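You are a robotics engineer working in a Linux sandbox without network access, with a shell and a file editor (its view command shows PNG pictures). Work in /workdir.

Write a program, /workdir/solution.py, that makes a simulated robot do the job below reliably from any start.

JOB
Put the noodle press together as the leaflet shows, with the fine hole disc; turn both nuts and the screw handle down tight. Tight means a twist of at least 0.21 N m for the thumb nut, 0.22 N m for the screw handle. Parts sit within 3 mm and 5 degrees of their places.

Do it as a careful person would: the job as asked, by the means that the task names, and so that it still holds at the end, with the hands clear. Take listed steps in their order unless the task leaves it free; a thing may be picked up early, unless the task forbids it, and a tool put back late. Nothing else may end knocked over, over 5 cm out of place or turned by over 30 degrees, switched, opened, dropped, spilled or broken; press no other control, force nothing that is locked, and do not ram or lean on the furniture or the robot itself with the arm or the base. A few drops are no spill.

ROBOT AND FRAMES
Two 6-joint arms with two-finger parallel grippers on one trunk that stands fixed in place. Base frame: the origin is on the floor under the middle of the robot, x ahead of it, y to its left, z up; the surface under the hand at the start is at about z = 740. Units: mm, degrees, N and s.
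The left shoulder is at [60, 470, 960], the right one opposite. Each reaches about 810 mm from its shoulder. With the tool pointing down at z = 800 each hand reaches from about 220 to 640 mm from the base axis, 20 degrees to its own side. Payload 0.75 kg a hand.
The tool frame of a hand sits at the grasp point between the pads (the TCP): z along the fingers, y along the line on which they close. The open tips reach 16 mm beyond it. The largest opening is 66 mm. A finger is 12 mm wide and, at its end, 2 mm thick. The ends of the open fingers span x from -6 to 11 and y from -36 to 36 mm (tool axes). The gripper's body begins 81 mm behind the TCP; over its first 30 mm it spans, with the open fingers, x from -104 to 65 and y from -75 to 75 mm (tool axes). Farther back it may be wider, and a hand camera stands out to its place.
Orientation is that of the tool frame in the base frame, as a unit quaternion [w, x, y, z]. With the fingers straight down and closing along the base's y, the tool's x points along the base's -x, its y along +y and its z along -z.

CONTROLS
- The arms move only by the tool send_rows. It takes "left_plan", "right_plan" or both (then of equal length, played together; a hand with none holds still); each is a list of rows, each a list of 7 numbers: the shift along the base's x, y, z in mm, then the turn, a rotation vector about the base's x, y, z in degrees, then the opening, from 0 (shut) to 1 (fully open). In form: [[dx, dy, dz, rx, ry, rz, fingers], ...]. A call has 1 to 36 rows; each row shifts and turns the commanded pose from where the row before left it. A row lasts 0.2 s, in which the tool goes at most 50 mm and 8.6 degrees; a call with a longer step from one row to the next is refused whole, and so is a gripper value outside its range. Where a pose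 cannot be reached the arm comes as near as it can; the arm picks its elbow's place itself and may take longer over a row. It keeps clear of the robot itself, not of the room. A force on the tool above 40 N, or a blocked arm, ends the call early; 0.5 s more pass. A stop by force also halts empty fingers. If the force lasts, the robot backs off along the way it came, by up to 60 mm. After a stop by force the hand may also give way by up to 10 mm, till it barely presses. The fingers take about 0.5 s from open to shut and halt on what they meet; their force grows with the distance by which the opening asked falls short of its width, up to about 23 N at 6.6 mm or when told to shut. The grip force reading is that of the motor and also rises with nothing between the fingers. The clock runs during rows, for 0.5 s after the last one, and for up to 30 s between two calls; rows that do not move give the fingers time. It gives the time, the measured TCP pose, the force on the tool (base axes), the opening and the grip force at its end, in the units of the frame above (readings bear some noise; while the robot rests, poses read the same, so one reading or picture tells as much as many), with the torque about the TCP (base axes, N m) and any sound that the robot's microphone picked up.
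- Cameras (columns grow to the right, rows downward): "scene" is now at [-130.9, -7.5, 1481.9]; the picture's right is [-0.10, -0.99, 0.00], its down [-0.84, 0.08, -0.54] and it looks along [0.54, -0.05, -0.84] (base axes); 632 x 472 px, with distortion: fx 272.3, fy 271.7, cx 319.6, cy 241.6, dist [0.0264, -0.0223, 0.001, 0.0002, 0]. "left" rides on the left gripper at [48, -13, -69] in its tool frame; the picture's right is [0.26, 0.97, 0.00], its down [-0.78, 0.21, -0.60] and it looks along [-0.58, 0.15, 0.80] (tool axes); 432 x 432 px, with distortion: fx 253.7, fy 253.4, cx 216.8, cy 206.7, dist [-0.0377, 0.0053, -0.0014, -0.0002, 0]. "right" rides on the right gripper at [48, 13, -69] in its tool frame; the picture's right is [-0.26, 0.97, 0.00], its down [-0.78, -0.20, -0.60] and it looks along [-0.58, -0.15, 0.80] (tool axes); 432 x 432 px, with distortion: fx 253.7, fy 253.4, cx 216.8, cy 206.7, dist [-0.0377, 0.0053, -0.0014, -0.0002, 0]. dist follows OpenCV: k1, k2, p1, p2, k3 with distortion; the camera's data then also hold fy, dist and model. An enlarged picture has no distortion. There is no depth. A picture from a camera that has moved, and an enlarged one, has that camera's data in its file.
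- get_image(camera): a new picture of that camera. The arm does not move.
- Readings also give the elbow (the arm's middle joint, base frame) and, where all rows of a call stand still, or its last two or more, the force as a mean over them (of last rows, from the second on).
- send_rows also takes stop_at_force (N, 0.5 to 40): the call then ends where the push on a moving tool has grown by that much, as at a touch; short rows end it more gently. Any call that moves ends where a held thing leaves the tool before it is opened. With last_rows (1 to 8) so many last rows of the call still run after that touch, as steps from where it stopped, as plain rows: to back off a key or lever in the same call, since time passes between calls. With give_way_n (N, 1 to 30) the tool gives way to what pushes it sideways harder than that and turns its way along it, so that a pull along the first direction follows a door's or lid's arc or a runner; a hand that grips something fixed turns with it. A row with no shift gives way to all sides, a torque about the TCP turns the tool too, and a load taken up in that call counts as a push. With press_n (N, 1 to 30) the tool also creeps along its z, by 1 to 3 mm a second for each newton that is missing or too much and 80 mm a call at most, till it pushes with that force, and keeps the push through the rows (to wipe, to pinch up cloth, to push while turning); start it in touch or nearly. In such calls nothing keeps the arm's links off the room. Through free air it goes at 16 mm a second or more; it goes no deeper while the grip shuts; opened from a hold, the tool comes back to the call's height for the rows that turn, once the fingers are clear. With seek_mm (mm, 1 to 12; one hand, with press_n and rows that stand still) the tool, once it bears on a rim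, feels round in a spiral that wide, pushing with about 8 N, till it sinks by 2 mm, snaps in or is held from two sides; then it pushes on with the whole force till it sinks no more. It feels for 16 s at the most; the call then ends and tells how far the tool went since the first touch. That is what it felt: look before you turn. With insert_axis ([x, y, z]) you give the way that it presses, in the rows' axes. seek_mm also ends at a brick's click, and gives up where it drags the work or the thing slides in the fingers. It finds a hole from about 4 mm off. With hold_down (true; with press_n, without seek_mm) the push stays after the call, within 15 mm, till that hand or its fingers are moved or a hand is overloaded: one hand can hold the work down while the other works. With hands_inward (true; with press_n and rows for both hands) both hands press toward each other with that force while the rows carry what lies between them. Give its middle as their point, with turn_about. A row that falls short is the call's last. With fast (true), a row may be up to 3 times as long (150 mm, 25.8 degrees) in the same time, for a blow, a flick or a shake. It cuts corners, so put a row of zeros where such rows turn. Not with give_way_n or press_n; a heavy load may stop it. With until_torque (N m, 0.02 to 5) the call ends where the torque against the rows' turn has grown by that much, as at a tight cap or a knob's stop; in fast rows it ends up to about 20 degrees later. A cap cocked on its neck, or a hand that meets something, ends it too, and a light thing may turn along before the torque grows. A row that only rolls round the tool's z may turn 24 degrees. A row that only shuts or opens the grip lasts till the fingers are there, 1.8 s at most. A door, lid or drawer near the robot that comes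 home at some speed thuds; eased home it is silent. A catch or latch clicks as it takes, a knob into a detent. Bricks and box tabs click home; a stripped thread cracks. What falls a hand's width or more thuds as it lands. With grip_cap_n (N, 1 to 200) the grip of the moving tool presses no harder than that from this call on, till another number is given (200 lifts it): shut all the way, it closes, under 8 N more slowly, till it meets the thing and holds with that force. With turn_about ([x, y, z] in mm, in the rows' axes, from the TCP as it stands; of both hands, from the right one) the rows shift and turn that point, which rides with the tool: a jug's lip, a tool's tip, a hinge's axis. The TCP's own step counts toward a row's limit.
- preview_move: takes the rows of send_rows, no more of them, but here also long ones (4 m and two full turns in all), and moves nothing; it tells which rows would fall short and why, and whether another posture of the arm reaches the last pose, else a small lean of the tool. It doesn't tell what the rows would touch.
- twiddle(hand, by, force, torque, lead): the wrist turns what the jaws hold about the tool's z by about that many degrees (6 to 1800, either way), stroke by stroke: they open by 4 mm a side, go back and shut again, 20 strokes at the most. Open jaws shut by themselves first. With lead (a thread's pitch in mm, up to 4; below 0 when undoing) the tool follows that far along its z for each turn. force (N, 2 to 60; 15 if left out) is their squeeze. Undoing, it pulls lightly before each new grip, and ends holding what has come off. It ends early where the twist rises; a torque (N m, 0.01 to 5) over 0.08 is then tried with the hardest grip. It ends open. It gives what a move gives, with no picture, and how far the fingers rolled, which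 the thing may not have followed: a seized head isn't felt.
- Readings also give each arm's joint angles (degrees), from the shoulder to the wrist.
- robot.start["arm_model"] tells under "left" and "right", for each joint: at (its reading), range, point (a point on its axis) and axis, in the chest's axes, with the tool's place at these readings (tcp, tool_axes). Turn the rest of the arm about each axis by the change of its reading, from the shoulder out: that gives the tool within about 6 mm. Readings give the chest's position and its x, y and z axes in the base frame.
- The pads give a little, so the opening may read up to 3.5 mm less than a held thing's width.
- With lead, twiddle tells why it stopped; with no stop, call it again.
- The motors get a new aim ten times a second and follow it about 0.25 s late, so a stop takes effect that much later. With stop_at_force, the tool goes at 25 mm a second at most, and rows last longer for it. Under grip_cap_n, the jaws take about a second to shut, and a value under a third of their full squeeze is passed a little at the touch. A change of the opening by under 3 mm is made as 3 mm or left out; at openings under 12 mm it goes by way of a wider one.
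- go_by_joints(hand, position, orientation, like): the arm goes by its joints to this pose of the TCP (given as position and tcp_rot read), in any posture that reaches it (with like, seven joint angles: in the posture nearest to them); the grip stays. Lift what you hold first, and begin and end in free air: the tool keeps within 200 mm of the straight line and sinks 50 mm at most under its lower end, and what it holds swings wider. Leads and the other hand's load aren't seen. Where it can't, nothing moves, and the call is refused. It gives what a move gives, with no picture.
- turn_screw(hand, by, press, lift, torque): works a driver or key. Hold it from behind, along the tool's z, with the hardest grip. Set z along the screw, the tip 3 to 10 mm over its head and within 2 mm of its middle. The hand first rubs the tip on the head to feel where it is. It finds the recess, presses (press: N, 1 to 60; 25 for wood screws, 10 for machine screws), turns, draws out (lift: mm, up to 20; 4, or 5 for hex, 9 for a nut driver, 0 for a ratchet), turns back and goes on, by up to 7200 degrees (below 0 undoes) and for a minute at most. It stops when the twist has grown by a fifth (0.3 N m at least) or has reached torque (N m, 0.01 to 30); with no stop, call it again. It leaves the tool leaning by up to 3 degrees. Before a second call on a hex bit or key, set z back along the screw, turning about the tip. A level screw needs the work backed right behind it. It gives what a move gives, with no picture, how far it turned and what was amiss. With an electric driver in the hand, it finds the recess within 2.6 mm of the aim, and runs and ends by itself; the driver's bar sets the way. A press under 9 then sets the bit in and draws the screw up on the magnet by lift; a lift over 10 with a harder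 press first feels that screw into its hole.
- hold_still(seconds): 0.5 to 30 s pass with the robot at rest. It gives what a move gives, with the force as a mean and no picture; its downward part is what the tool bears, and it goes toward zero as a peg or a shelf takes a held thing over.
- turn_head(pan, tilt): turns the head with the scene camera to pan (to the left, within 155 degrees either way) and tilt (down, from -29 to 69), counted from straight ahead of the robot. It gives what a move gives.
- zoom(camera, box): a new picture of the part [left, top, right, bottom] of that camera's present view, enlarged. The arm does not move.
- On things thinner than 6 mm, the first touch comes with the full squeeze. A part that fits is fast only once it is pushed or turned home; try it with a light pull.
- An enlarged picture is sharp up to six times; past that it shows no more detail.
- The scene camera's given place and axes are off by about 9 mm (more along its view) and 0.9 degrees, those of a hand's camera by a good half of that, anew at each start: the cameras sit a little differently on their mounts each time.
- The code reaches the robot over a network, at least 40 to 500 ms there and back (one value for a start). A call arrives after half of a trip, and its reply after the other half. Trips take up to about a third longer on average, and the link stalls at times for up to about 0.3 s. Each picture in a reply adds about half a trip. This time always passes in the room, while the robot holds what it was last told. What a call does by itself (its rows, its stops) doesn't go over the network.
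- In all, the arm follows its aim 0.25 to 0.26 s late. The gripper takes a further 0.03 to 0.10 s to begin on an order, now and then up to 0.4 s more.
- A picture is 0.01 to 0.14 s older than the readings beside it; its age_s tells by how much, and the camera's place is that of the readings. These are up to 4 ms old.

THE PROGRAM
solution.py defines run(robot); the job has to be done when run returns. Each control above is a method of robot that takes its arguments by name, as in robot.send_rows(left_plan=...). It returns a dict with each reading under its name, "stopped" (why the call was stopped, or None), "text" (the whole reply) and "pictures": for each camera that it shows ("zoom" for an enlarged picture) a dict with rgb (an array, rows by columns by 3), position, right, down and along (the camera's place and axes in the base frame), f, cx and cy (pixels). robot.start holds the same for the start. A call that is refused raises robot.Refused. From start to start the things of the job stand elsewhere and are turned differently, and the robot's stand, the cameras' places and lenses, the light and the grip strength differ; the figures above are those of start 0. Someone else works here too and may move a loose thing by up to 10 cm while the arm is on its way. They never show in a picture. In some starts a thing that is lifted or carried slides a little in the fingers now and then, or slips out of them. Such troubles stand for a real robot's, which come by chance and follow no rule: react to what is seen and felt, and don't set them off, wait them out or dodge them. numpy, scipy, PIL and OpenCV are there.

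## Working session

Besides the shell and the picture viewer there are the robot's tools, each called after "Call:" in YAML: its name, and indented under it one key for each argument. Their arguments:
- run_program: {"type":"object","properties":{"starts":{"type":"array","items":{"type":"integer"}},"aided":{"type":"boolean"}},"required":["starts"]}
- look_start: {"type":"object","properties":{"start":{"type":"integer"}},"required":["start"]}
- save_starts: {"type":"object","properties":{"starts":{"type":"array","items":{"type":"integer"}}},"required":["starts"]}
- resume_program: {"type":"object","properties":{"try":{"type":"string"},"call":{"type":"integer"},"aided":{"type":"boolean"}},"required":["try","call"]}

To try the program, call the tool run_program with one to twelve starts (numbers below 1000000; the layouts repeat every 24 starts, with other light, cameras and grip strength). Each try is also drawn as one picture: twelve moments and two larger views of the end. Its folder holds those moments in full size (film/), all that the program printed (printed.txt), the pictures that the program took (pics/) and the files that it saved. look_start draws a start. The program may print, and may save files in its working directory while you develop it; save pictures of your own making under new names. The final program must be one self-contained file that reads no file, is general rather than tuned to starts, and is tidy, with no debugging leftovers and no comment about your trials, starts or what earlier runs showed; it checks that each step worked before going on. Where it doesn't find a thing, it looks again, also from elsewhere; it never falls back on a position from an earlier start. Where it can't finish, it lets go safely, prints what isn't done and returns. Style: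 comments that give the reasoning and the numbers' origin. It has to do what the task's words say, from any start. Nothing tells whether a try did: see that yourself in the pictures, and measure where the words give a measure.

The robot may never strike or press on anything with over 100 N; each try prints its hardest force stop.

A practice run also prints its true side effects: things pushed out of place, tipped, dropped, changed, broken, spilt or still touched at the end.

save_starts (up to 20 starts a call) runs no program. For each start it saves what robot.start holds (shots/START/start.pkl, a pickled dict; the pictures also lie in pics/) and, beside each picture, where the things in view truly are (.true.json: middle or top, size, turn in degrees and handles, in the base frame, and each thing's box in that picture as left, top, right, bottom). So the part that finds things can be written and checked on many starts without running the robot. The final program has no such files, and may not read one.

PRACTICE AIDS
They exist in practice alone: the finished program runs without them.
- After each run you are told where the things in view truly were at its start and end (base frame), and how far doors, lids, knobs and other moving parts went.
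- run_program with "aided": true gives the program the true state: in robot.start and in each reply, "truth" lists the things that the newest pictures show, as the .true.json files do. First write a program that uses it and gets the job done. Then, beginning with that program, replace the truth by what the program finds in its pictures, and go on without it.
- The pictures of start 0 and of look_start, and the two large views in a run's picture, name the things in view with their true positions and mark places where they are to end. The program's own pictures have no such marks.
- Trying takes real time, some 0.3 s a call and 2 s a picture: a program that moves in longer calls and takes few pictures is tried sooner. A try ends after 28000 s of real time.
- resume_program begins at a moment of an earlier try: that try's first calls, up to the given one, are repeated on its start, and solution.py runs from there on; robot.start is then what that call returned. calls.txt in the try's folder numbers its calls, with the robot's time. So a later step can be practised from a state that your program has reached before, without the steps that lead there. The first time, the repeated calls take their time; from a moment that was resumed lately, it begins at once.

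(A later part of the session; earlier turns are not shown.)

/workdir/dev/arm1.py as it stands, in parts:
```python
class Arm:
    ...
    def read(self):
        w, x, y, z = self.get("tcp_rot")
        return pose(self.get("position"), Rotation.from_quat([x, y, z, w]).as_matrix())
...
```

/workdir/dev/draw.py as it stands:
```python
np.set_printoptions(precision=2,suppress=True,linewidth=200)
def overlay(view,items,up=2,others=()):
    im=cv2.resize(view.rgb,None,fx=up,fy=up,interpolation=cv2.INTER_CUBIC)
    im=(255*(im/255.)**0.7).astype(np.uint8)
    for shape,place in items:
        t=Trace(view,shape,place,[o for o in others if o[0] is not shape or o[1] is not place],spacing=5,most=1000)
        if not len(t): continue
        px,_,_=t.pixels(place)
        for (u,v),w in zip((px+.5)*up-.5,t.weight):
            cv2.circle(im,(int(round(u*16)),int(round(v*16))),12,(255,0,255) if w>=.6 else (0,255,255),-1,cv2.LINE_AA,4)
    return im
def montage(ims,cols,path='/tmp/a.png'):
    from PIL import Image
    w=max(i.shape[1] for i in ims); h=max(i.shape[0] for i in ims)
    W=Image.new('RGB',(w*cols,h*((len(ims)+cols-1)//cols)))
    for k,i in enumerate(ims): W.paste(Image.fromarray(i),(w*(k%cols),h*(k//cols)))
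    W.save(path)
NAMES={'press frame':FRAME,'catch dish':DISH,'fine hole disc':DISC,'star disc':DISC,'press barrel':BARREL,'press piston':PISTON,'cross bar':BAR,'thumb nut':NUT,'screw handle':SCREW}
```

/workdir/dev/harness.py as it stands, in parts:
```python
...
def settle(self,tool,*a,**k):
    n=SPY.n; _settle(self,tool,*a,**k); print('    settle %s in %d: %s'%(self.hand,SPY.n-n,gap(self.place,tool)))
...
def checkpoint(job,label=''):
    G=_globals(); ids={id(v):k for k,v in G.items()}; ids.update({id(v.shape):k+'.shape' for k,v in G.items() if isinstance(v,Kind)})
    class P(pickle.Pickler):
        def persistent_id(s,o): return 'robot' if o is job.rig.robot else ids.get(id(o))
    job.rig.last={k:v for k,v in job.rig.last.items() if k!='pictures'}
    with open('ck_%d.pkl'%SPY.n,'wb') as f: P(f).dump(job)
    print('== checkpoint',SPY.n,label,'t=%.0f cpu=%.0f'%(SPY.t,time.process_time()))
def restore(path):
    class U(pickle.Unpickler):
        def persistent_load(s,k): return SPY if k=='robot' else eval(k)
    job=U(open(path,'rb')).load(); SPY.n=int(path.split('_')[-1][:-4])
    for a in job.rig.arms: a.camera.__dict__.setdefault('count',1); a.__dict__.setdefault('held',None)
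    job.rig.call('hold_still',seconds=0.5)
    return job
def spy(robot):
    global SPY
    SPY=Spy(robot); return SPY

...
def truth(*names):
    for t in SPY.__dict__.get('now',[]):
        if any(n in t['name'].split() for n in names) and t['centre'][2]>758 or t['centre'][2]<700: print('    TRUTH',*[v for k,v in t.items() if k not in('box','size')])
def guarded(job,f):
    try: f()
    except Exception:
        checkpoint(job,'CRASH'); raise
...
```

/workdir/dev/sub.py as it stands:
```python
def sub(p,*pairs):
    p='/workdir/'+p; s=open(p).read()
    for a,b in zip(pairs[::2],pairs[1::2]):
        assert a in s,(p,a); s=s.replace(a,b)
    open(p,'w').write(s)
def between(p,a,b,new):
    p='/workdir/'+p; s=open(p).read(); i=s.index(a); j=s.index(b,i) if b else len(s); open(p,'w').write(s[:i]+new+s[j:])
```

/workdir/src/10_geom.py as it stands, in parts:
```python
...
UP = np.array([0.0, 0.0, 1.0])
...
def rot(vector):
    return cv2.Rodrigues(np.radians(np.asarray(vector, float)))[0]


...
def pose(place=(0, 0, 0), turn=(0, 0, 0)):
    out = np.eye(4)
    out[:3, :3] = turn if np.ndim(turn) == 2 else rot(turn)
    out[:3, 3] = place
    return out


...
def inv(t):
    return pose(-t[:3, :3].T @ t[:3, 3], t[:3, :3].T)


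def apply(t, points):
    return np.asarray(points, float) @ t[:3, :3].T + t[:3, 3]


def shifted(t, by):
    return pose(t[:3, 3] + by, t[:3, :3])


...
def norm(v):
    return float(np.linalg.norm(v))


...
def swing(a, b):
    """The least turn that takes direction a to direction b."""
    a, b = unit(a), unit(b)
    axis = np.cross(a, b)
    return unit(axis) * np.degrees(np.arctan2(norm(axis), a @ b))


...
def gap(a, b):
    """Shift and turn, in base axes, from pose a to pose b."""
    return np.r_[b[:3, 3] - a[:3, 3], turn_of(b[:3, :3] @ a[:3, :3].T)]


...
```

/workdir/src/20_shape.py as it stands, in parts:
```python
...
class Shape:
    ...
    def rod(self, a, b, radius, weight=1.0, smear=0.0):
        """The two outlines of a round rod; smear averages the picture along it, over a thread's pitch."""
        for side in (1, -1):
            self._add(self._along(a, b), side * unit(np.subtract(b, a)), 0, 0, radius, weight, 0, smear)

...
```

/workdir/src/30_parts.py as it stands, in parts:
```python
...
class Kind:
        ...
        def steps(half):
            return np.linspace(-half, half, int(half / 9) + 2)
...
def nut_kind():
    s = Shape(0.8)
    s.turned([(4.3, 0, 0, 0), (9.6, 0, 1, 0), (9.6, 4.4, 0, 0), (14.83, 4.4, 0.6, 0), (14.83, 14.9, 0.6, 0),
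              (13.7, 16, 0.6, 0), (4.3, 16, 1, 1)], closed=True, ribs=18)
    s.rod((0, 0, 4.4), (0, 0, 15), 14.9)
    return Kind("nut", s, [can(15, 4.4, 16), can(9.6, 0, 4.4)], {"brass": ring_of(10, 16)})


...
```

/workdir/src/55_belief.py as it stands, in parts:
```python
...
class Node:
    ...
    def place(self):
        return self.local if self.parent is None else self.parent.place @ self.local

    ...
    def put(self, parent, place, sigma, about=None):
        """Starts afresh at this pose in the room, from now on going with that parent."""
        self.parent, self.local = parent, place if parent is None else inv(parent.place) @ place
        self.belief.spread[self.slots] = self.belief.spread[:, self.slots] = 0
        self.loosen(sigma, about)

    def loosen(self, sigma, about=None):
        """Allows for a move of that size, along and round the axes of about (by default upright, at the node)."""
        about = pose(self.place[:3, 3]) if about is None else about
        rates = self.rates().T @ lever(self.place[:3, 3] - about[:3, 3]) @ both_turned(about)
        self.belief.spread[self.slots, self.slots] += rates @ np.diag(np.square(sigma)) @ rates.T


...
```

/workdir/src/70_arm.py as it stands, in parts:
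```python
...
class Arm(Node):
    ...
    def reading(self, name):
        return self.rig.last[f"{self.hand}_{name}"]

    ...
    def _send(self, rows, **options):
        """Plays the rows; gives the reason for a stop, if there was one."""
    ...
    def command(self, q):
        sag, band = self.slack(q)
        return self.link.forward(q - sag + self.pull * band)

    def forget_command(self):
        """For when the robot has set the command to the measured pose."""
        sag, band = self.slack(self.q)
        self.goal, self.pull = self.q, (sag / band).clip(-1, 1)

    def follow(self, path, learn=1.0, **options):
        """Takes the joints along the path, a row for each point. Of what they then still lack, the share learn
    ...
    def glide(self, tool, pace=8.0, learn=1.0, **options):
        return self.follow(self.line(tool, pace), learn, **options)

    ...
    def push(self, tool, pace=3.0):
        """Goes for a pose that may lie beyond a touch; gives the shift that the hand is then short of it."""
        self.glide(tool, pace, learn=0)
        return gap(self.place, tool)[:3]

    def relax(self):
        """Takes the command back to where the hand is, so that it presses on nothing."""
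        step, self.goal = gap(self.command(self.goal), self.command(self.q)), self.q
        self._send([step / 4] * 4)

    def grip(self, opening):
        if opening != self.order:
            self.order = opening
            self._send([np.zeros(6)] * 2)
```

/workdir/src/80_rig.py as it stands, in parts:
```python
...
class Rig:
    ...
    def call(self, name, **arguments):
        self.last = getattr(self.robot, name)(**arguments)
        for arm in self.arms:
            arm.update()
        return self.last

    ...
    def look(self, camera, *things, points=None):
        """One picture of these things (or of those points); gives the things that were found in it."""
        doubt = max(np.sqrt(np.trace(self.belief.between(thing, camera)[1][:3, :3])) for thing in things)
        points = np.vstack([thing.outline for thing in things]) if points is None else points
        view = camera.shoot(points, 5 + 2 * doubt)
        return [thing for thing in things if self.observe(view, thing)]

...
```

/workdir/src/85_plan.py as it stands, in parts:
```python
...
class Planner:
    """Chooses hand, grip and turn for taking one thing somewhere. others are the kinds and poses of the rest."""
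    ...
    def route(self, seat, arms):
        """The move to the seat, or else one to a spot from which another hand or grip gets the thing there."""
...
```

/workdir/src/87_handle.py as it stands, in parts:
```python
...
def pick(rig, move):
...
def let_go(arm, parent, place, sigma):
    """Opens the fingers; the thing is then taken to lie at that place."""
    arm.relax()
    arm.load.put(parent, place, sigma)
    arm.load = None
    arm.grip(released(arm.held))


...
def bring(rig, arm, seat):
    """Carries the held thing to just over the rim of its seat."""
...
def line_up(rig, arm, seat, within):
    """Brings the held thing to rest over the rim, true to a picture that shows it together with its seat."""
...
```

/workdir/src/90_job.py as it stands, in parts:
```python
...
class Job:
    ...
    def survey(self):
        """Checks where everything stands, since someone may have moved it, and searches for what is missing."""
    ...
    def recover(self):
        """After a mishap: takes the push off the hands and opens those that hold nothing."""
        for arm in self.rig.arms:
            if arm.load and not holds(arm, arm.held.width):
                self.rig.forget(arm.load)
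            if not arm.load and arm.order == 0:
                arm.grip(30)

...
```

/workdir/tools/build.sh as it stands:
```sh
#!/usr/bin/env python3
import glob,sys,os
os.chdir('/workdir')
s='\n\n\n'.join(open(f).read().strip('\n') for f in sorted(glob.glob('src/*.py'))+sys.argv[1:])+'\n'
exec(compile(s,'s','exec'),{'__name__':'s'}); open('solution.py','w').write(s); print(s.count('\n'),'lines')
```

```bash
cd /workdir && python3 - <<'E'
exec(open('dev/sub.py').read())
sub('dev/harness.py',"""    job.rig.call('hold_still',seconds=0.5)
    return job""","""    r0=[a.read for a in job.rig.arms]
    job.rig.call('hold_still',seconds=0.5)
    print('restored; arms off by',[gap(r,a.read) for r,a in zip(r0,job.rig.arms)])
    return job""")
sub('src/30_parts.py',"""(9.6, 4.4, 0, 0), (14.83, 4.4, 0.6, 0), (14.83, 14.9, 0.6, 0),
              (13.7, 16, 0.6, 0)""","""(9.6, 4.8, 0, 0), (14.83, 4.8, 0.6, 0), (14.83, 14.6, 0.6, 0),
              (13.6, 16, 0.6, 0)""","s.rod((0, 0, 4.4), (0, 0, 15), 14.9)","s.rod((0, 0, 5), (0, 0, 14.6), 14.9)")
E
cat > dev/expJ.py <<'E'
def run(robot):
    spy(robot); job=restore('/workdir/runs/027_start0/ck_366.pkl'); rig=job.rig
    def go():
        thing,seat,within=job.steps()[5]
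        def tell(l,look=True):
            if look: thing.loosen([.5,.5,.5,1,1,1]); rig.look(arm.camera,thing)
            print(l,'q',arm.q,'F',arm.reading('ft_force'),'T',arm.reading('torque'),'open',arm.reading('opening'),'tool',apply(inv(seat.place),arm.place[:3,3]),'nut',apply(inv(seat.place),thing.place[:3,3])); truth('nut')
        for k in range(3):
            try:
                move=Planner(rig,thing).route(seat,[rig.arms[1]]); arm=move.arm; print('move',move.cost,move.seat.place[:3,3])
                pick(rig,move); bring(rig,arm,move.seat); line_up(rig,arm,move.seat,within); break
            except Trouble as t:
                print('Trouble',t); job.recover(); job.survey()
        tell('lined')
        p0=arm.place
        for d in(12,16,19,22,25,28):
            sh=arm.push(shifted(p0,-d*UP)); print(d,sh); tell('touch')
            if sh[2]<-3.5: break
        checkpoint(job,'touch')
        thing.put(job.frame,thing.place,[1,1,2,2,2,1]); arm.load=None
        for k in range(6):
            r=rig.call('twiddle',hand=arm.hand,by=720,force=15,torque=0.3,lead=1.25); arm.order=arm.opening; thing.loosen([.5,.5,3,1,1,1]); tell('twiddled')
            if 'twist' in str(r.get('stopped')): break
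        arm.forget_command(); arm.glide(shifted(arm.place,25*UP)); tell('up')
        checkpoint(job,'end')
    guarded(job,go)
E
tools/build.sh dev/harness.py dev/expJ.py
```

```text
2220 lines
```

Call:
resume_program:
  try: "027_start0"
  call: 366
  aided: true

```text
start 0: the program ran to its end; ended at 744 s after 41 calls; force stops 0; side effects: none; picture: runs/030_start0/film.png
truly, at the start (base frame, mm): press frame middle [466.0, -44.0, 850.0], turned -123.0 degrees; catch dish middle [427.0, 390.0, 748.0], turned -143.0 degrees; fine hole disc middle [300.0, 240.0, 753.0], turned -90.0 degrees; press barrel middle [298.0, 62.0, 770.0], turned 52.0 degrees; press piston middle [324.0, -210.0, 777.0], turned 111.0 degrees; cross bar middle [456.0, -425.0, 751.0], turned -172.0 degrees; thumb nut middle [421.0, -228.0, 748.0], turned 3.0 degrees; thumb nut middle [317.0, -88.0, 748.0], turned -164.0 degrees; screw handle middle [289.0, -315.0, 752.0], turned 161.0 degrees; star disc middle [300.0, 140.0, 753.0], turned -90.0 degrees
truly, at the end (base frame, mm): press frame middle [367.0, -136.0, 850.0], turned -139.0 degrees; catch dish middle [368.0, -133.0, 762.0], turned -40.0 degrees; press barrel middle [369.0, -135.0, 848.0], turned 18.0 degrees; press piston middle [370.0, -135.0, 855.0], turned 97.0 degrees; cross bar middle [367.0, -135.0, 941.0], turned -139.0 degrees; thumb nut middle [421.0, -228.0, 748.0], turned 3.0 degrees; thumb nut middle [311.0, -185.0, 953.0], turned -87.0 degrees; screw handle middle [289.0, -315.0, 752.0], turned 161.0 degrees; star disc middle [300.0, 140.0, 753.0], turned -90.0 degrees
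: 461.0', 'strokes: 7']
    [399] right sees nut     ok sc 0.71 n 170 sur 0.7 d [-0.7 -0.4 -1.7  0.5  0.4 -0. ] err [ 4.5 -0.1  1.9] tilt 1.3/0
twiddled q [ 46.5   7.6  99.    3.6  75.9 150.1] F [-2.6, -3.1, -1.4] T [0.13, -0.16, 0.01] open 65.9 tool [ 0.9  0.8 19.5] nut [-0.4  0.2  1.9]
    TRUTH thumb nut [310.0, -185.0, 954.0] 75.0 0 [946.0, 962.0]
  !! stop at call 400 twiddle the grip shut on nothing
  >> twiddle {'hand': 'right', 'by': 720, 'force': 15, 'torque': 0.3, 'lead': 1.25} ['fingers rolled: 180.0', 'strokes: 2', 'stopped: the grip shut on nothing']
    crept [0.  0.  0.5 0.  0.  0. ]
    [401] right sees nut     ok sc 0.63 n 151 sur 0.5 d [ 0.   1.  -0.9 -0.2  0.3  0. ] err [3.5 0.3 2.1] tilt 1.5/0
twiddled q [ 46.2   7.6  99.6   3.1  76.  -28.7] F [-2.8, -5.7, 4.0] T [-0.13, -0.13, -0.1] open 30.6 tool [-2.5 -3.7 16.2] nut [-0.2  0.5  1.2]
    TRUTH thumb nut [311.0, -185.0, 953.0] -96.0 0 [945.0, 961.0]
  !! stop at call 402 twiddle the jaws are shut, and hold nothing
  >> twiddle {'hand': 'right', 'by': 720, 'force': 15, 'torque': 0.3, 'lead': 1.25} ['fingers rolled: 0.0', 'strokes: 0', 'stopped: the jaws are shut, and hold nothing']
    crept [-0.1 -0.1 -0.3  0.1 -0.1  0.1]
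    [403] right sees nut     ok sc 0.72 n 148 sur 0.1 d [-0.1 -0.2 -0.2 -0.3 -0.1  0. ] err [3.4 0.3 1.9] tilt 1.2/0
twiddled q [ 46.2   7.6  99.7   3.1  76.3 -28.8] F [-3.0, -5.0, 1.2] T [-0.18, -0.1, -0.12] open 29.2 tool [-4.1 -4.1 15.9] nut [-0.3  0.4  0.9]
    TRUTH thumb nut [311.0, -185.0, 953.0] -90.0 0 [945.0, 961.0]
  !! stop at call 404 twiddle the jaws are shut, and hold nothing
  >> twiddle {'hand': 'right', 'by': 720, 'force': 15, 'torque': 0.3, 'lead': 1.25} ['fingers rolled: 0.0', 'strokes: 0', 'stopped: the jaws are shut, and hold nothing']
    crept [-0.2 -0.1 -0.3 -0.   0.   0.1]
    [405] right sees nut     ok sc 0.69 n 150 sur 0.1 d [ 0.1 -0.1  0.  -0.3 -0.3  0. ] err [3.4 0.2 1.9] tilt 0.9/0
twiddled q [ 46.1   7.6  99.7   3.1  76.4 -28.7] F [-2.7, -5.3, 0.8] T [-0.16, -0.1, -0.1] open 28.8 tool [-4.7 -4.3 15.8] nut [-0.4  0.3  1. ]
    TRUTH thumb nut [311.0, -185.0, 953.0] -88.0 0 [945.0, 962.0]
    [407] right sees nut     ok sc 0.70 n 162 sur 1.2 d [ 0.4 -0.4 -0.  -0.7 -0.8  0. ] err [3.5 0.1 1.9] tilt 0.6/0
up q [ 46.2   5.4  95.7   3.3  80.5 -28.7] F [0.7, 0.5, -4.2] T [0.21, -0.07, -0.02] open 28.4 tool [-0.2 -2.1 50.6] nut [-0.4  0.   1. ]
    TRUTH thumb nut [311.0, -185.0, 953.0] -87.0 0 [945.0, 961.0]
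== checkpoint 407 end t=744 cpu=3
```

```bash
cd /workdir && cat runs/030_start0/printed.txt | cut -c1-260 | head -70; tail -15 runs/030_start0/calls.txt
```

```text
restored; arms off by [array([0., 0., 0., 0., 0., 0.]), array([-0.5,  0.3, -0.1,  0.1,  0.1,  0.1])]
move 1.5026873130536875 [ 314.9 -184.7  944.1]
    crept [ 0.3  0.3  0.   0.1 -0.1 -0. ]
    [370] right sees nut     ok sc 0.61 n 172 sur 0.4 d [ 0.9  0.6 -0.4  0.1 -0.  -0. ] err [3.8 0.5 1.8] tilt 0.0/0
    crept [ 0.3 -0.2 -0.  -0.  -0.  -0. ]
    [372] right sees nut     ok sc 0.57 n 172 sur 0.2 d [ 0.2  0.  -0.4  0.1  0.1 -0. ] err [3.9 0.4 1.8] tilt 0.1/0
    settle right in 1: [-0.1  0.4 -0.1 -0.   0.1  0.1]
    [374] right sees nut     ok sc 0.56 n 172 sur 0.2 d [-0.1  0.1 -0.2  0.1  0.   0. ] err [3.8 0.5 1.8] tilt 0.1/0
    [379] right sees nut     ok sc 0.71 n 157 sur 0.1 d [-0.2 -0.3 -0.3 -0.4  0.7  0. ] err [3.5 0.3 1. ] tilt 0.9/1
    [381] right sees nut     ok sc 0.69 n 155 sur 0.0 d [-0.1 -0.   0.1 -0.1  0.1  0. ] err [3.8 0.3 1.4] tilt 0.6/0
    [382] right sees frame   ok sc 0.85 n 195 sur 0.2 d [-0.5 -0.5  0.6 -0.1  0.   0. ] err [ 4.1  0.5 -0. ] tilt 0.1/0
    [384] right sees frame   ok sc 0.84 n 186 sur 0.1 d [-0.2  0.1  0.1 -0.   0.   0. ] err [ 4.1  0.6 -0. ] tilt 0.1/0
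    settle right in 1: [ 0.1 -0.3  0.1 -0.1  0.3  0.3]
    [386] right sees frame   ok sc 0.71 n 64 sur 0.2 d [-0.  -0.  -0.2  0.  -0.   0. ] err [ 4.1  0.5 -0. ] tilt 0.1/0
    [386] right sees nut     ok sc 0.68 n 155 sur 0.0 d [-0.1 -0.   0.   0.   0.1  0. ] err [3.9 0.5 2. ] tilt 0.1/1
lined [[0.1 0.3 0. ]]
    [387] right sees nut     ok sc 0.68 n 156 sur 0.0 d [-0.   0.   0.   0.1  0.1  0. ] err [3.8 0.4 1.9] tilt 0.1/1
lined q [47.4  5.2 97.3  1.7 78.4  9.2] F [-0.3, 0.7, 2.4] T [-0.14, 0.13, 0.01] open 29.2 tool [-0.6  0.2 43.4] nut [ 0.   0.2 21.9]
    TRUTH thumb nut [311.0, -185.0, 974.0] -164.0 1 [966.0, 983.0]
12 [ 0.2  0.6 -0.8]
    crept [ 0.2 -0.3  0.2  0.   0.   0. ]
    [389] right sees nut     ok sc 0.67 n 155 sur 0.0 d [-0.1 -0.   0.  -0.   0.2  0. ] err [3.8 0.4 1.9] tilt 0.3/1
touch q [47.3  5.5 99.1  1.7 76.2  9.1] F [0.5, 0.4, 3.6] T [-0.16, 0.11, -0.02] open 29.2 tool [-1.2 -0.6 32.4] nut [-0.6 -0.5 11. ]
    TRUTH thumb nut [311.0, -186.0, 963.0] -164.0 1 [955.0, 972.0]
16 [ 0.1  0.3 -1.2]
    [391] right sees nut     ok sc 0.64 n 155 sur 0.2 d [ 0.  -0.  -0.  -0.4  0.1  0. ] err [3.6 0.3 2.1] tilt 0.4/0
touch q [47.3  5.8 99.5  1.8 75.4  9.1] F [0.4, 1.6, 8.6] T [-0.2, 0.13, -0.03] open 29.2 tool [-0.8  0.2 28.6] nut [-0.1  0.3  7.2]
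    TRUTH thumb nut [311.0, -185.0, 959.0] -164.0 0 [951.0, 967.0]
19 [-0.1  0.2 -4. ]
    [393] right sees nut     ok sc 0.65 n 154 sur 0.1 d [-0.1 -0.1  0.1 -0.3  0.2  0. ] err [3.7 0.5 2. ] tilt 0.5/0
touch q [47.3  5.8 99.6  1.8 75.3  9. ] F [-1.2, -1.7, 13.0] T [-0.02, -0.04, 0.02] open 29.2 tool [-0.6  0.2 28.4] nut [0.  0.2 7. ]
    TRUTH thumb nut [311.0, -185.0, 959.0] -164.0 0 [951.0, 967.0]
== checkpoint 393 touch t=448 cpu=2
  >> twiddle {'hand': 'right', 'by': 720, 'force': 15, 'torque': 0.3, 'lead': 1.25} ['fingers rolled: 680.0', 'strokes: 5']
    [395] right sees nut     ok sc 0.67 n 170 sur 0.7 d [-0.3 -0.6 -2.6  1.  -0.2 -0. ] err [ 3.6 -0.   1.7] tilt 0.7/0
twiddled q [ 47.4   6.5  98.6   2.6  76.3 146.9] F [0.8, 0.4, 0.1] T [0.05, -0.14, 0.03] open 65.9 tool [ 1.   3.3 28.9] nut [-0.2  0.1  4.8]
    TRUTH thumb nut [311.0, -185.0, 957.0] -133.0 0 [949.0, 965.0]
  >> twiddle {'hand': 'right', 'by': 720, 'force': 15, 'torque': 0.3, 'lead': 1.25} ['fingers rolled: 416.0', 'strokes: 5']
    crept [ 0.3 -0.1  0.1  0.1 -0.   0. ]
    [397] right sees nut     ok sc 0.77 n 170 sur 0.3 d [ 0.1  0.2 -1.5 -0.3  0.4  0. ] err [3.7 0.1 1.3] tilt 0.7/0
twiddled q [46.5  7.7 98.9  3.4 76.2 51.9] F [-1.0, -0.5, -0.7] T [0.0, -0.1, 0.0] open 65.9 tool [ 0.2  0.1 19.1] nut [-0.1  0.1  3.4]
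    TRUTH thumb nut [311.0, -185.0, 956.0] 139.0 0 [948.0, 964.0]
  >> twiddle {'hand': 'right', 'by': 720, 'force': 15, 'torque': 0.3, 'lead': 1.25} ['fingers rolled: 461.0', 'strokes: 7']
    [399] right sees nut     ok sc 0.71 n 170 sur 0.7 d [-0.7 -0.4 -1.7  0.5  0.4 -0. ] err [ 4.5 -0.1  1.9] tilt 1.3/0
twiddled q [ 46.5   7.6  99.    3.6  75.9 150.1] F [-2.6, -3.1, -1.4] T [0.13, -0.16, 0.01] open 65.9 tool [ 0.9  0.8 19.5] nut [-0.4  0.2  1.9]
    TRUTH thumb nut [310.0, -185.0, 954.0] 75.0 0 [946.0, 962.0]
  !! stop at call 400 twiddle the grip shut on nothing
  >> twiddle {'hand': 'right', 'by': 720, 'force': 15, 'torque': 0.3, 'lead': 1.25} ['fingers rolled: 180.0', 'strokes: 2', 'stopped: the grip shut on nothing']
    crept [0.  0.  0.5 0.  0.  0. ]
    [401] right sees nut     ok sc 0.63 n 151 sur 0.5 d [ 0.   1.  -0.9 -0.2  0.3  0. ] err [3.5 0.3 2.1] tilt 1.5/0
twiddled q [ 46.2   7.6  99.6   3.1  76.  -28.7] F [-2.8, -5.7, 4.0] T [-0.13, -0.13, -0.1] open 30.6 tool [-2.5 -3.7 16.2] nut [-0.2  0.5  1.2]
    TRUTH thumb nut [311.0, -185.0, 953.0] -96.0 0 [945.0, 961.0]
  !! stop at call 402 twiddle the jaws are shut, and hold nothing
  >> twiddle {'hand': 'right', 'by': 720, 'force': 15, 'torque': 0.3, 'lead': 1.25} ['fingers rolled: 0.0', 'strokes: 0', 'stopped: the jaws are shut, and hold nothing']
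    crept [-0.1 -0.1 -0.3  0.1 -0.1  0.1]
    [403] right sees nut     ok sc 0.72 n 148 sur 0.1 d [-0.1 -0.2 -0.2 -0.3 -0.1  0. ] err [3.4 0.3 1.9] tilt 1.2/0
twiddled q [ 46.2   7.6  99.7   3.1  76.3 -28.8] F [-3.0, -5.0, 1.2] T [-0.18, -0.1, -0.12] open 29.2 tool [-4.1 -4.1 15.9] nut [-0.3  0.4  0.9]
    TRUTH thumb nut [311.0, -185.0, 953.0] -90.0 0 [945.0, 961.0]
  !! stop at call 404 twiddle the jaws are shut, and hold nothing
  >> twiddle {'hand': 'right', 'by': 720, 'force': 15, 'torque': 0.3, 'lead': 1.25} ['fingers rolled: 0.0', 'strokes: 0', 'stopped: the jaws are shut, and hold nothing']
    crept [-0.2 -0.1 -0.3 -0.   0.   0.1]
    [405] right sees nut     ok sc 0.69 n 150 sur 0.1 d [ 0.1 -0.1  0.  -0.3 -0.3  0. ] err [3.4 0.2 1.9] tilt 0.9/0
twiddled q [ 46.1   7.6  99.7   3.1  76.4 -28.7] F [-2.7, -5.3, 0.8] T [-0.16, -0.1, -0.1] open 28.8 tool [-4.7 -4.3 15.8] nut [-0.4  0.3  1. ]
    TRUTH thumb nut [311.0, -185.0, 953.0] -88.0 0 [945.0, 962.0]
    [407] right sees nut     ok sc 0.70 n 162 sur 1.2 d [ 0.4 -0.4 -0.  -0.7 -0.8  0. ] err [3.5 0.1 1.9] tilt 0.6/0
up q [ 46.2   5.4  95.7   3.3  80.5 -28.7] F [0.7, 0.5, -4.2] T [0.21, -0.07, -0.02] open 28.4 tool [-0.2 -2.1 50.6] nut [-0.4  0.   1. ]
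    TRUTH thumb nut [311.0, -185.0, 953.0] -87.0 0 [945.0, 961.0]
== checkpoint 407 end t=744 cpu=3
393 448.0 s zoom
394 525.2 s twiddle
395 525.3 s zoom
396 627.0 s twiddle
397 627.0 s zoom
398 697.6 s twiddle
399 697.6 s zoom
400 737.0 s twiddle
401 737.0 s zoom
402 739.3 s twiddle
403 739.4 s zoom
404 741.6 s twiddle
405 741.7 s zoom
406 743.5 s send_rows
407 743.5 s zoom
```

```bash
cd /workdir && python3 - <<'E'
exec(open('dev/sub.py').read())
sub('src/70_arm.py','''    def grip(self, opening):''','''    def rest(self):
        """Takes the command to the middle of the joints' play, where they do not creep."""
        aim, self.pull = self.command(self.goal), np.zeros(6)
        self._send([gap(aim, self.command(self.goal)) / 2] * 2)

    def roll(self, to, learn=0.0, **options):
        """Turns the wrist alone, to that angle."""
        return self.follow(np.linspace(self.goal, [*self.goal[:5], to], int(abs(to - self.goal[5]) / 8.3) + 2)[1:],
                           learn, **options)

    def grip(self, opening):''')
E
cat > dev/expJ.py <<'E'
def run(robot):
    spy(robot); job=restore('/workdir/runs/027_start0/ck_366.pkl'); rig=job.rig
    def go():
        thing,seat,within=job.steps()[5]
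        def tell(l,look=True):
            if look: thing.loosen([.3,.3,1,1,1,1]); rig.look(arm.camera,thing)
            print(l,'q',arm.q,'F',arm.reading('ft_force'),'T',arm.reading('torque'),'open',arm.reading('opening'),'tool',apply(inv(seat.place),arm.place[:3,3]),'nut',apply(inv(seat.place),thing.place[:3,3]))
            if look: truth('nut')
        for k in range(3):
            try:
                move=Planner(rig,thing).route(seat,[rig.arms[1]]); arm=move.arm; print('move',move.cost,move.seat.place[:3,3])
                pick(rig,move); bring(rig,arm,move.seat); line_up(rig,arm,move.seat,within); break
            except Trouble as t:
                print('Trouble',t); job.recover(); job.survey()
        p0=arm.place
        for d in(12,16,19,22,25,28):
            sh=arm.push(shifted(p0,-d*UP)); print(d,sh)
            if sh[2]<-3.5: break
        tell('touch')
        let_go(arm,job.frame,thing.place,[1,1,1,2,2,1]); tell('open')
        for k in range(10):
            arm.roll(-150,1); tell('back')
            tool=pose(thing.place[:3,3]*(0,0,1)+seat.place[:3,3]*(1,1,0)+21*UP, rot(swing(arm.place[:3,2],-UP))@arm.place[:3,:3])
            print('off',gap(arm.place,tool))
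            if norm(gap(arm.place,tool)*(1,1,.7,.5,.5,0))>1.2: arm.settle(tool); 
            arm.rest(); tell('rested',0)
            arm.grip(0); tell('shut',0)
            st=arm.roll(150,until_torque=0.1); tell('rolled',0)
            if st: break
            arm.grip(42)
        for k in range(40):
            arm.roll(arm.goal[5]+2); print(k,'goal %.1f q5 %.2f'%(arm.goal[5],arm.q[5]),arm.reading('torque'),arm.reading('opening'),arm.reading('finger_force'))
            if abs(arm.reading('torque')[2])>.5 or arm.goal[5]>165: break
        tell('tight'); arm.relax(); arm.grip(42); tell('end')
        arm.glide(shifted(arm.place,25*UP)); tell('up')
        checkpoint(job,'end')
    guarded(job,go)
E
tools/build.sh dev/harness.py dev/expJ.py
```

```text
2241 lines
```

Call:
resume_program:
  try: "027_start0"
  call: 366
  aided: true

```text
start 0: the program ran to its end; ended at 695 s after 154 calls; force stops 0; side effects: none; picture: runs/031_start0/film.png
truly, at the start (base frame, mm): press frame middle [466.0, -44.0, 850.0], turned -123.0 degrees; catch dish middle [427.0, 390.0, 748.0], turned -143.0 degrees; fine hole disc middle [300.0, 240.0, 753.0], turned -90.0 degrees; press barrel middle [298.0, 62.0, 770.0], turned 52.0 degrees; press piston middle [324.0, -210.0, 777.0], turned 111.0 degrees; cross bar middle [456.0, -425.0, 751.0], turned -172.0 degrees; thumb nut middle [421.0, -228.0, 748.0], turned 3.0 degrees; thumb nut middle [317.0, -88.0, 748.0], turned -164.0 degrees; screw handle middle [289.0, -315.0, 752.0], turned 161.0 degrees; star disc middle [300.0, 140.0, 753.0], turned -90.0 degrees
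truly, at the end (base frame, mm): press frame middle [367.0, -136.0, 850.0], turned -139.0 degrees; catch dish middle [368.0, -133.0, 762.0], turned -40.0 degrees; press barrel middle [368.0, -135.0, 848.0], turned 18.0 degrees; press piston middle [370.0, -135.0, 855.0], turned 97.0 degrees; cross bar middle [369.0, -136.0, 941.0], turned -139.0 degrees; thumb nut middle [421.0, -228.0, 748.0], turned 3.0 degrees; thumb nut middle [311.0, -185.0, 952.0], turned 180.0 degrees; screw handle middle [289.0, -315.0, 752.0], turned 161.0 degrees; star disc middle [300.0, 140.0, 753.0], turned -90.0 degrees
5 -47.90 [0.09, -0.17, 0.34] 28.4 23.4
12 goal -43.8 q5 -45.70 [0.17, -0.07, 0.31] 28.8 23.4
13 goal -41.8 q5 -42.65 [0.07, -0.1, 0.1] 28.4 23.5
14 goal -39.8 q5 -41.17 [-0.09, 0.2, 0.22] 28.4 22.3
15 goal -37.8 q5 -39.12 [0.13, 0.02, 0.21] 28.1 22.7
16 goal -35.8 q5 -37.20 [0.12, 0.02, 0.28] 28.1 23.2
17 goal -33.8 q5 -34.90 [0.07, 0.03, 0.25] 27.7 22.9
18 goal -31.8 q5 -32.92 [0.17, -0.02, 0.23] 27.4 23.4
19 goal -29.8 q5 -31.29 [0.11, -0.14, 0.29] 27.4 23.2
20 goal -27.8 q5 -29.54 [0.12, -0.11, 0.32] 27.4 22.6
21 goal -25.8 q5 -27.36 [0.13, -0.1, 0.33] 27.4 22.4
22 goal -23.8 q5 -25.70 [0.05, -0.06, 0.43] 27.4 23.3
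23 goal -21.8 q5 -23.93 [0.06, 0.0, 0.44] 27.4 23.5
24 goal -19.8 q5 -21.30 [0.14, 0.17, 0.32] 26.6 22.9
25 goal -17.8 q5 -19.79 [0.12, 0.1, 0.4] 26.6 22.9
26 goal -15.8 q5 -17.49 [0.13, 0.09, 0.37] 26.6 22.8
27 goal -13.8 q5 -14.79 [0.13, 0.02, 0.13] 25.9 23.3
28 goal -11.8 q5 -12.73 [0.11, 0.06, 0.14] 25.6 23.1
29 goal -9.8 q5 -10.66 [0.14, 0.01, 0.16] 24.8 23.0
30 goal -7.8 q5 -8.90 [0.14, 0.04, 0.2] 24.5 22.9
31 goal -5.8 q5 -6.55 [0.08, 0.2, 0.23] 24.1 23.0
32 goal -3.8 q5 -5.49 [-0.04, 0.08, 0.3] 24.1 22.8
33 goal -1.8 q5 -3.26 [0.17, 0.12, 0.32] 23.8 22.4
34 goal 0.2 q5 -1.01 [0.15, -0.05, 0.29] 23.4 23.0
35 goal 2.2 q5 0.96 [-0.07, 0.29, 0.23] 23.4 23.0
36 goal 4.2 q5 2.80 [0.0, -0.01, 0.32] 23.4 23.1
37 goal 6.2 q5 5.10 [-0.1, 0.31, 0.28] 23.8 23.1
38 goal 8.2 q5 6.69 [0.07, -0.06, 0.37] 23.8 23.1
39 goal 10.2 q5 9.53 [0.19, -0.12, -0.03] 23.0 23.1
    [515] right sees nut     ok sc 0.67 n 116 sur 6.3 d [ 1.8  2.8  0.8 -0.8  0.5 -0. ] err [ 2.9 -1.4  1.6] tilt 0.4/1
tight q [48.1  6.9 99.6  0.9 77.9  9.6] F [-17.4, -17.5, 3.8] T [0.19, -0.12, -0.03] open 23.0 tool [-11.8  -0.2  21.7] nut [0.5 0.1 1.7]
    TRUTH thumb nut [312.0, -183.0, 954.0] 179.0 1 [946.0, 962.0]
    [518] right sees nut     ok sc 0.48 n 160 sur 20.3 d [-0.6 -1.5 -2.8  1.4 -0.6 -0.1] err [ 3.6 -0.3  1. ] tilt 1.2/0
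end q [48.5  6.9 99.8  0.8 79.7  9.8] F [-3.4, -2.3, -0.6] T [-0.13, 0.16, -0.03] open 41.4 tool [-18.3   1.5  21.2] nut [-0.1 -0.3 -0.9]
    TRUTH thumb nut [311.0, -185.0, 952.0] 180.0 0 [944.0, 960.0]
    [520] right sees nut     ok sc 0.54 n 162 sur 1.9 d [-0.8 -0.6  0.5 -0.3  0.9  0. ] err [ 3.5 -0.4  1.3] tilt 1.0/0
up q [48.9  5.6 95.3 -0.2 85.4  9.7] F [0.2, 0.1, -4.4] T [0.17, -0.06, -0.01] open 41.4 tool [-16.3   1.1  52.8] nut [-0.3 -0.3 -0.6]
    TRUTH thumb nut [311.0, -185.0, 952.0] 180.0 0 [944.0, 960.0]
== checkpoint 520 end t=695 cpu=4
```

```bash
cd /workdir; grep -v "sees\|crept" runs/031_start0/printed.txt | cut -c1-200 | sed 's/thumb nut//' | head -130
```

```text
restored; arms off by [array([0., 0., 0., 0., 0., 0.]), array([-0.5,  0.3, -0.1,  0.1,  0.1,  0.1])]
move 1.5026873130536875 [ 314.9 -184.7  944.1]
    settle right in 1: [ 0.4 -0.3 -0.4 -0.3  0.2  0.1]
    settle right in 4: [-0.3  0.   1.   0.1 -0.2 -0.1]
lined [[ 0.5 -0.1 -0.7]]
    settle right in 4: [ 0.1 -0.1 -0.1 -0.  -0.2  0.1]
lined [[-0.2 -0.   0.2]]
12 [-0.   0.5 -0.5]
16 [-0.1  0.2 -1. ]
19 [-0.3 -0.1 -3. ]
22 [-0.7 -0.4 -4.2]
touch q [47.2  6.4 99.1  2.  75.   8.2] F [1.3, 2.1, 16.1] T [-0.33, 0.19, 0.02] open 28.1 tool [ 3.1 -0.  26.7] nut [ 0.9 -0.2  5.4]
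    TRUTH  [311.0, -185.0, 959.0] -173.0 0 [951.0, 967.0]
open q [46.9  6.4 99.1  2.3 75.   7.8] F [-1.1, 1.1, 3.6] T [-0.19, 0.09, 0.0] open 42.1 tool [ 3.4 -0.5 25.9] nut [ 0.2 -0.2  6.5]
    TRUTH  [311.0, -185.0, 959.0] -173.0 0 [951.0, 967.0]
back q [  46.8    6.6   99.4    2.3   75.  -150.6] F [-3.4, -3.1, -1.9] T [0.11, -0.2, -0.04] open 42.1 tool [ 2.3 -1.3 22.9] nut [ 0.1 -0.2  6.9]
    TRUTH  [311.0, -185.0, 959.0] -173.0 0 [951.0, 967.0]
off [-2.6 -0.6  4.9 -1.1 -0.1 -0. ]
    settle right in 1: [-0.4  0.2 -0.9  0.2 -0.2  0.5]
rested q [  47.4    6.6   98.3    1.5   77.1 -149.7] F [2.0, 2.6, 0.4] T [-0.17, 0.11, 0.0] open 42.1 tool [ 0.2 -0.5 28.4] nut [ 0.1 -0.2  6.9]
shut q [  47.4    6.7   98.3    1.5   77.1 -149.7] F [0.5, 1.1, 0.3] T [-0.08, 0.11, 0.01] open 29.2 tool [ 0.4  0.  28.3] nut [ 0.1 -0.2  6.9]
rolled q [  47.5    6.8   98.4    1.6   77.  -210.9] F [0.2, 1.1, -0.2] T [-0.04, 0.13, 0.04] open 29.2 tool [ 0.3  0.4 27.5] nut [ 0.1 -0.2  6.9]
back q [  47.3    6.6   98.1    1.6   77.1 -150.8] F [2.1, 0.3, -1.3] T [0.09, -0.03, -0.05] open 42.1 tool [ 1.2 -0.6 30.1] nut [ 0.1 -0.2  6.5]
    TRUTH  [311.0, -185.0, 958.0] -110.0 0 [950.0, 966.0]
off [-1.3 -0.4 -2.7 -0.1 -0.1 -0. ]
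    settle right in 2: [-0.2  0.6  0.2  0.2 -0.   0.3]
rested q [  47.4    6.7   98.7    1.4   76.7 -150.6] F [1.5, 1.9, 0.5] T [-0.12, 0.1, 0.06] open 42.1 tool [-0.3 -0.6 26.7] nut [ 0.1 -0.2  6.5]
shut q [  47.5    6.7   98.7    1.5   76.6 -150.7] F [1.4, 3.2, -0.6] T [-0.24, 0.08, 0.0] open 29.2 tool [-0.2  0.1 26.7] nut [ 0.1 -0.2  6.5]
rolled q [  47.5    6.8   98.6    1.4   76.8 -210.4] F [-1.8, -1.2, -1.3] T [0.18, -0.09, 0.07] open 29.2 tool [-0.3 -0.1 26.2] nut [ 0.1 -0.2  6.5]
back q [  47.4    6.7   98.5    1.6   76.7 -150.2] F [-0.5, -0.5, -2.4] T [0.1, -0.2, 0.01] open 42.1 tool [ 0.7  0.3 28.1] nut [ 0.1 -0.2  5.9]
    TRUTH  [311.0, -185.0, 957.0] -50.0 0 [949.0, 965.0]
off [-0.4 -0.7 -1.3 -0.1 -0.2 -0. ]
    settle right in 1: [-0.1  0.2 -0.4  0.  -0.1 -0.1]
rested q [  47.5    6.6   98.8    1.4   76.4 -150.1] F [2.2, 2.4, -0.2] T [-0.11, 0.05, 0.0] open 42.1 tool [ 0.2 -0.2 27.2] nut [ 0.1 -0.2  5.9]
shut q [  47.5    6.6   98.8    1.5   76.4 -150.1] F [3.8, 4.5, 1.3] T [-0.26, 0.09, 0.03] open 28.1 tool [ 0.3  0.2 27.2] nut [ 0.1 -0.2  5.9]
rolled q [  47.5    6.8   98.8    1.6   76.5 -210.5] F [0.9, 1.7, -1.7] T [0.0, 0.16, 0.1] open 28.1 tool [-0.   0.6 25.7] nut [ 0.1 -0.2  5.9]
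back q [  47.3    6.7   98.6    1.5   76.3 -150.3] F [3.6, 4.2, 0.8] T [-0.14, 0.15, 0.01] open 42.1 tool [ 1.7 -0.8 27.8] nut [ 0.1 -0.2  5. ]
    TRUTH  [311.0, -185.0, 956.0] 10.0 0 [948.0, 964.0]
off [-1.9 -0.6 -1.8 -0.2  0.1  0. ]
    settle right in 1: [-0.1 -0.4  0.4  0.   0.   0.1]
rested q [  47.5    6.7   99.1    1.5   76.  -150.1] F [3.1, 3.0, 1.8] T [-0.14, 0.09, -0.01] open 42.1 tool [ 0.3  0.1 25.6] nut [ 0.1 -0.2  5. ]
shut q [  47.5    6.7   99.1    1.4   75.9 -150. ] F [0.1, 0.8, 0.2] T [0.17, -0.06, -0.02] open 28.8 tool [ 0.5  0.1 25.6] nut [ 0.1 -0.2  5. ]
rolled q [  47.5    6.9   99.     1.6   75.8 -210.7] F [-0.6, 0.5, -7.7] T [0.2, -0.27, 0.08] open 28.1 tool [ 0.9  1.1 24.6] nut [ 0.1 -0.2  5. ]
back q [  47.5    6.7   99.     1.6   76.1 -150.6] F [1.9, 2.8, 0.0] T [-0.03, 0.07, -0.04] open 42.1 tool [ 0.6  0.2 26.1] nut [ 0.  -0.1  4.2]
    TRUTH  [311.0, -185.0, 955.0] 78.0 0 [947.0, 963.0]
off [-0.3 -0.5 -0.9 -0.1 -0.1 -0. ]
rested q [  47.6    6.8   99.     1.5   76.  -150.5] F [2.5, 2.5, -0.1] T [-0.04, 0.06, -0.03] open 42.1 tool [ 0.8  0.6 26. ] nut [ 0.  -0.1  4.2]
shut q [  47.5    6.7   99.     1.5   76.  -150.6] F [1.9, 3.5, 1.6] T [-0.21, 0.11, 0.06] open 29.2 tool [ 0.7 -0.1 25.9] nut [ 0.  -0.1  4.2]
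rolled q [  47.5    6.8   99.1    1.5   75.9 -210.1] F [1.8, 1.8, -0.7] T [0.1, 0.03, 0.01] open 29.2 tool [ 0.3  0.5 24.7] nut [ 0.  -0.1  4.2]
back q [  47.5    6.7   98.9    1.5   76.1 -150. ] F [-0.8, -0.7, -1.2] T [0.12, -0.07, -0.03] open 42.1 tool [ 1.   0.4 27. ] nut [ 0.1 -0.1  3.1]
    TRUTH  [311.0, -185.0, 954.0] 139.0 0 [946.0, 962.0]
off [-0.5 -0.9 -2.9 -0.2  0.  -0. ]
    settle right in 3: [-0.   0.1  0.3 -0.1 -0.1 -0.1]
rested q [  47.4    6.9   99.3    1.5   75.7 -150.3] F [-1.1, -1.5, -3.0] T [0.19, -0.1, -0.06] open 42.1 tool [-0.1 -0.7 23.7] nut [ 0.1 -0.1  3.1]
shut q [  47.4    6.8   99.4    1.6   75.6 -150.4] F [1.9, 3.1, -0.2] T [-0.17, 0.14, -0.01] open 29.2 tool [ 0.   0.1 23.8] nut [ 0.1 -0.1  3.1]
rolled q [  47.5    7.    99.3    1.5   75.7 -210.4] F [1.6, 1.6, -1.0] T [0.04, 0.13, 0.06] open 29.2 tool [ 0.1  0.  22.7] nut [ 0.1 -0.1  3.1]
back q [  47.4    6.8   99.1    1.5   75.7 -150.1] F [2.9, 3.2, 0.9] T [0.03, 0.04, -0.04] open 42.1 tool [ 1.4 -0.6 25.3] nut [ 0.  -0.1  2.5]
    TRUTH  [311.0, -185.0, 953.0] -161.0 0 [945.0, 961.0]
off [-1.5 -0.5 -1.9 -0.2  0.1 -0. ]
    settle right in 2: [-0.4 -0.1 -0.  -0.1 -0.1  0.2]
rested q [  47.4    6.9   99.4    1.6   75.6 -150. ] F [0.3, 1.5, -0.7] T [-0.15, 0.16, -0.03] open 42.1 tool [ 0.2 -0.2 23.4] nut [ 0.  -0.1  2.5]
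shut q [  47.4    6.8   99.4    1.7   75.6 -150.1] F [0.0, 2.2, 0.0] T [-0.19, 0.08, -0.01] open 28.1 tool [ 0.3  0.  23.4] nut [ 0.  -0.1  2.5]
rolled q [  47.5    7.1   99.2    1.5   75.9 -210.4] F [2.3, 0.5, -1.0] T [0.15, 0.11, 0.01] open 28.1 tool [ 0.1  0.1 22.3] nut [ 0.  -0.1  2.5]
back q [  47.4    7.    99.1    1.7   75.7 -150.7] F [3.1, 3.5, 2.4] T [-0.13, 0.1, -0.02] open 41.8 tool [ 1.4  0.2 24.6] nut [-0.  -0.1  1.2]
    TRUTH  [311.0, -185.0, 952.0] -100.0 0 [944.0, 960.0]
off [-1.  -1.1 -2.3 -0.3 -0.1  0. ]
    settle right in 1: [ 0.2 -0.3 -0.2  0.   0.   0.5]
rested q [  47.4    6.9   99.6    1.6   75.3 -150.6] F [0.8, 1.8, 0.1] T [-0.14, 0.09, 0.01] open 41.8 tool [ 0.3  0.1 22.2] nut [-0.  -0.1  1.2]
shut q [  47.5    6.9   99.6    1.5   75.3 -150.4] F [-1.1, -1.8, -0.5] T [0.26, -0.01, 0.01] open 29.2 tool [ 0.2 -0.3 22.3] nut [-0.  -0.1  1.2]
  !! stop at call 474 send_rows stopped in row 11 (right hand): the torque grew by the amount asked; the commanded pose is now the measured one
rolled q [ 47.4   6.9  99.6   1.4  75.4 -69.8] F [-1.3, -0.3, -0.1] T [0.03, -0.21, -0.21] open 28.1 tool [ 0.1 -0.6 21.6] nut [-0.  -0.1  1.2]
0 goal -67.8 q5 -69.60 [-0.1, -0.06, 0.25] 28.1 22.9
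1 goal -65.8 q5 -67.60 [0.23, -0.19, 0.28] 28.1 22.6
2 goal -63.8 q5 -65.87 [0.25, -0.15, 0.26] 28.1 22.8
3 goal -61.8 q5 -63.67 [-0.1, -0.09, 0.36] 28.1 22.9
4 goal -59.8 q5 -62.04 [-0.21, 0.13, 0.37] 28.1 23.6
5 goal -57.8 q5 -60.09 [-0.05, 0.05, 0.4] 28.1 23.1
6 goal -55.8 q5 -58.06 [-0.1, 0.1, 0.42] 28.1 23.2
7 goal -53.8 q5 -56.27 [0.0, 0.04, 0.43] 28.1 23.0
8 goal -51.8 q5 -53.58 [-0.09, 0.15, 0.3] 28.4 23.0
9 goal -49.8 q5 -52.04 [0.1, -0.16, 0.32] 28.4 22.7
10 goal -47.8 q5 -50.01 [0.08, -0.15, 0.36] 28.4 23.3
11 goal -45.8 q5 -47.90 [0.09, -0.17, 0.34] 28.4 23.4
12 goal -43.8 q5 -45.70 [0.17, -0.07, 0.31] 28.8 23.4
13 goal -41.8 q5 -42.65 [0.07, -0.1, 0.1] 28.4 23.5
14 goal -39.8 q5 -41.17 [-0.09, 0.2, 0.22] 28.4 22.3
15 goal -37.8 q5 -39.12 [0.13, 0.02, 0.21] 28.1 22.7
16 goal -35.8 q5 -37.20 [0.12, 0.02, 0.28] 28.1 23.2
17 goal -33.8 q5 -34.90 [0.07, 0.03, 0.25] 27.7 22.9
18 goal -31.8 q5 -32.92 [0.17, -0.02, 0.23] 27.4 23.4
19 goal -29.8 q5 -31.29 [0.11, -0.14, 0.29] 27.4 23.2
20 goal -27.8 q5 -29.54 [0.12, -0.11, 0.32] 27.4 22.6
21 goal -25.8 q5 -27.36 [0.13, -0.1, 0.33] 27.4 22.4
22 goal -23.8 q5 -25.70 [0.05, -0.06, 0.43] 27.4 23.3
23 goal -21.8 q5 -23.93 [0.06, 0.0, 0.44] 27.4 23.5
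24 goal -19.8 q5 -21.30 [0.14, 0.17, 0.32] 26.6 22.9
25 goal -17.8 q5 -19.79 [0.12, 0.1, 0.4] 26.6 22.9
26 goal -15.8 q5 -17.49 [0.13, 0.09, 0.37] 26.6 22.8
27 goal -13.8 q5 -14.79 [0.13, 0.02, 0.13] 25.9 23.3
28 goal -11.8 q5 -12.73 [0.11, 0.06, 0.14] 25.6 23.1
29 goal -9.8 q5 -10.66 [0.14, 0.01, 0.16] 24.8 23.0
30 goal -7.8 q5 -8.90 [0.14, 0.04, 0.2] 24.5 22.9
31 goal -5.8 q5 -6.55 [0.08, 0.2, 0.23] 24.1 23.0
32 goal -3.8 q5 -5.49 [-0.04, 0.08, 0.3] 24.1 22.8
33 goal -1.8 q5 -3.26 [0.17, 0.12, 0.32] 23.8 22.4
34 goal 0.2 q5 -1.01 [0.15, -0.05, 0.29] 23.4 23.0
35 goal 2.2 q5 0.96 [-0.07, 0.29, 0.23] 23.4 23.0
36 goal 4.2 q5 2.80 [0.0, -0.01, 0.32] 23.4 23.1
37 goal 6.2 q5 5.10 [-0.1, 0.31, 0.28] 23.8 23.1
38 goal 8.2 q5 6.69 [0.07, -0.06, 0.37] 23.8 23.1
39 goal 10.2 q5 9.53 [0.19, -0.12, -0.03] 23.0 23.1
tight q [48.1  6.9 99.6  0.9 77.9  9.6] F [-17.4, -17.5, 3.8] T [0.19, -0.12, -0.03] open 23.0 tool [-11.8  -0.2  21.7] nut [0.5 0.1 1.7]
    TRUTH  [312.0, -183.0, 954.0] 179.0 1 [946.0, 962.0]
end q [48.5  6.9 99.8  0.8 79.7  9.8] F [-3.4, -2.3, -0.6] T [-0.13, 0.16, -0.03] open 41.4 tool [-18.3   1.5  21.2] nut [-0.1 -0.3 -0.9]
    TRUTH  [311.0, -185.0, 952.0] 180.0 0 [944.0, 960.0]
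up q [48.9  5.6 95.3 -0.2 85.4  9.7] F [0.2, 0.1, -4.4] T [0.17, -0.06, -0.01] open 41.4 tool [-16.3   1.1  52.8] nut [-0.3 -0.3 -0.6]
    TRUTH  [311.0, -185.0, 952.0] 180.0 0 [944.0, 960.0]
== checkpoint 520 end t=695 cpu=4
```

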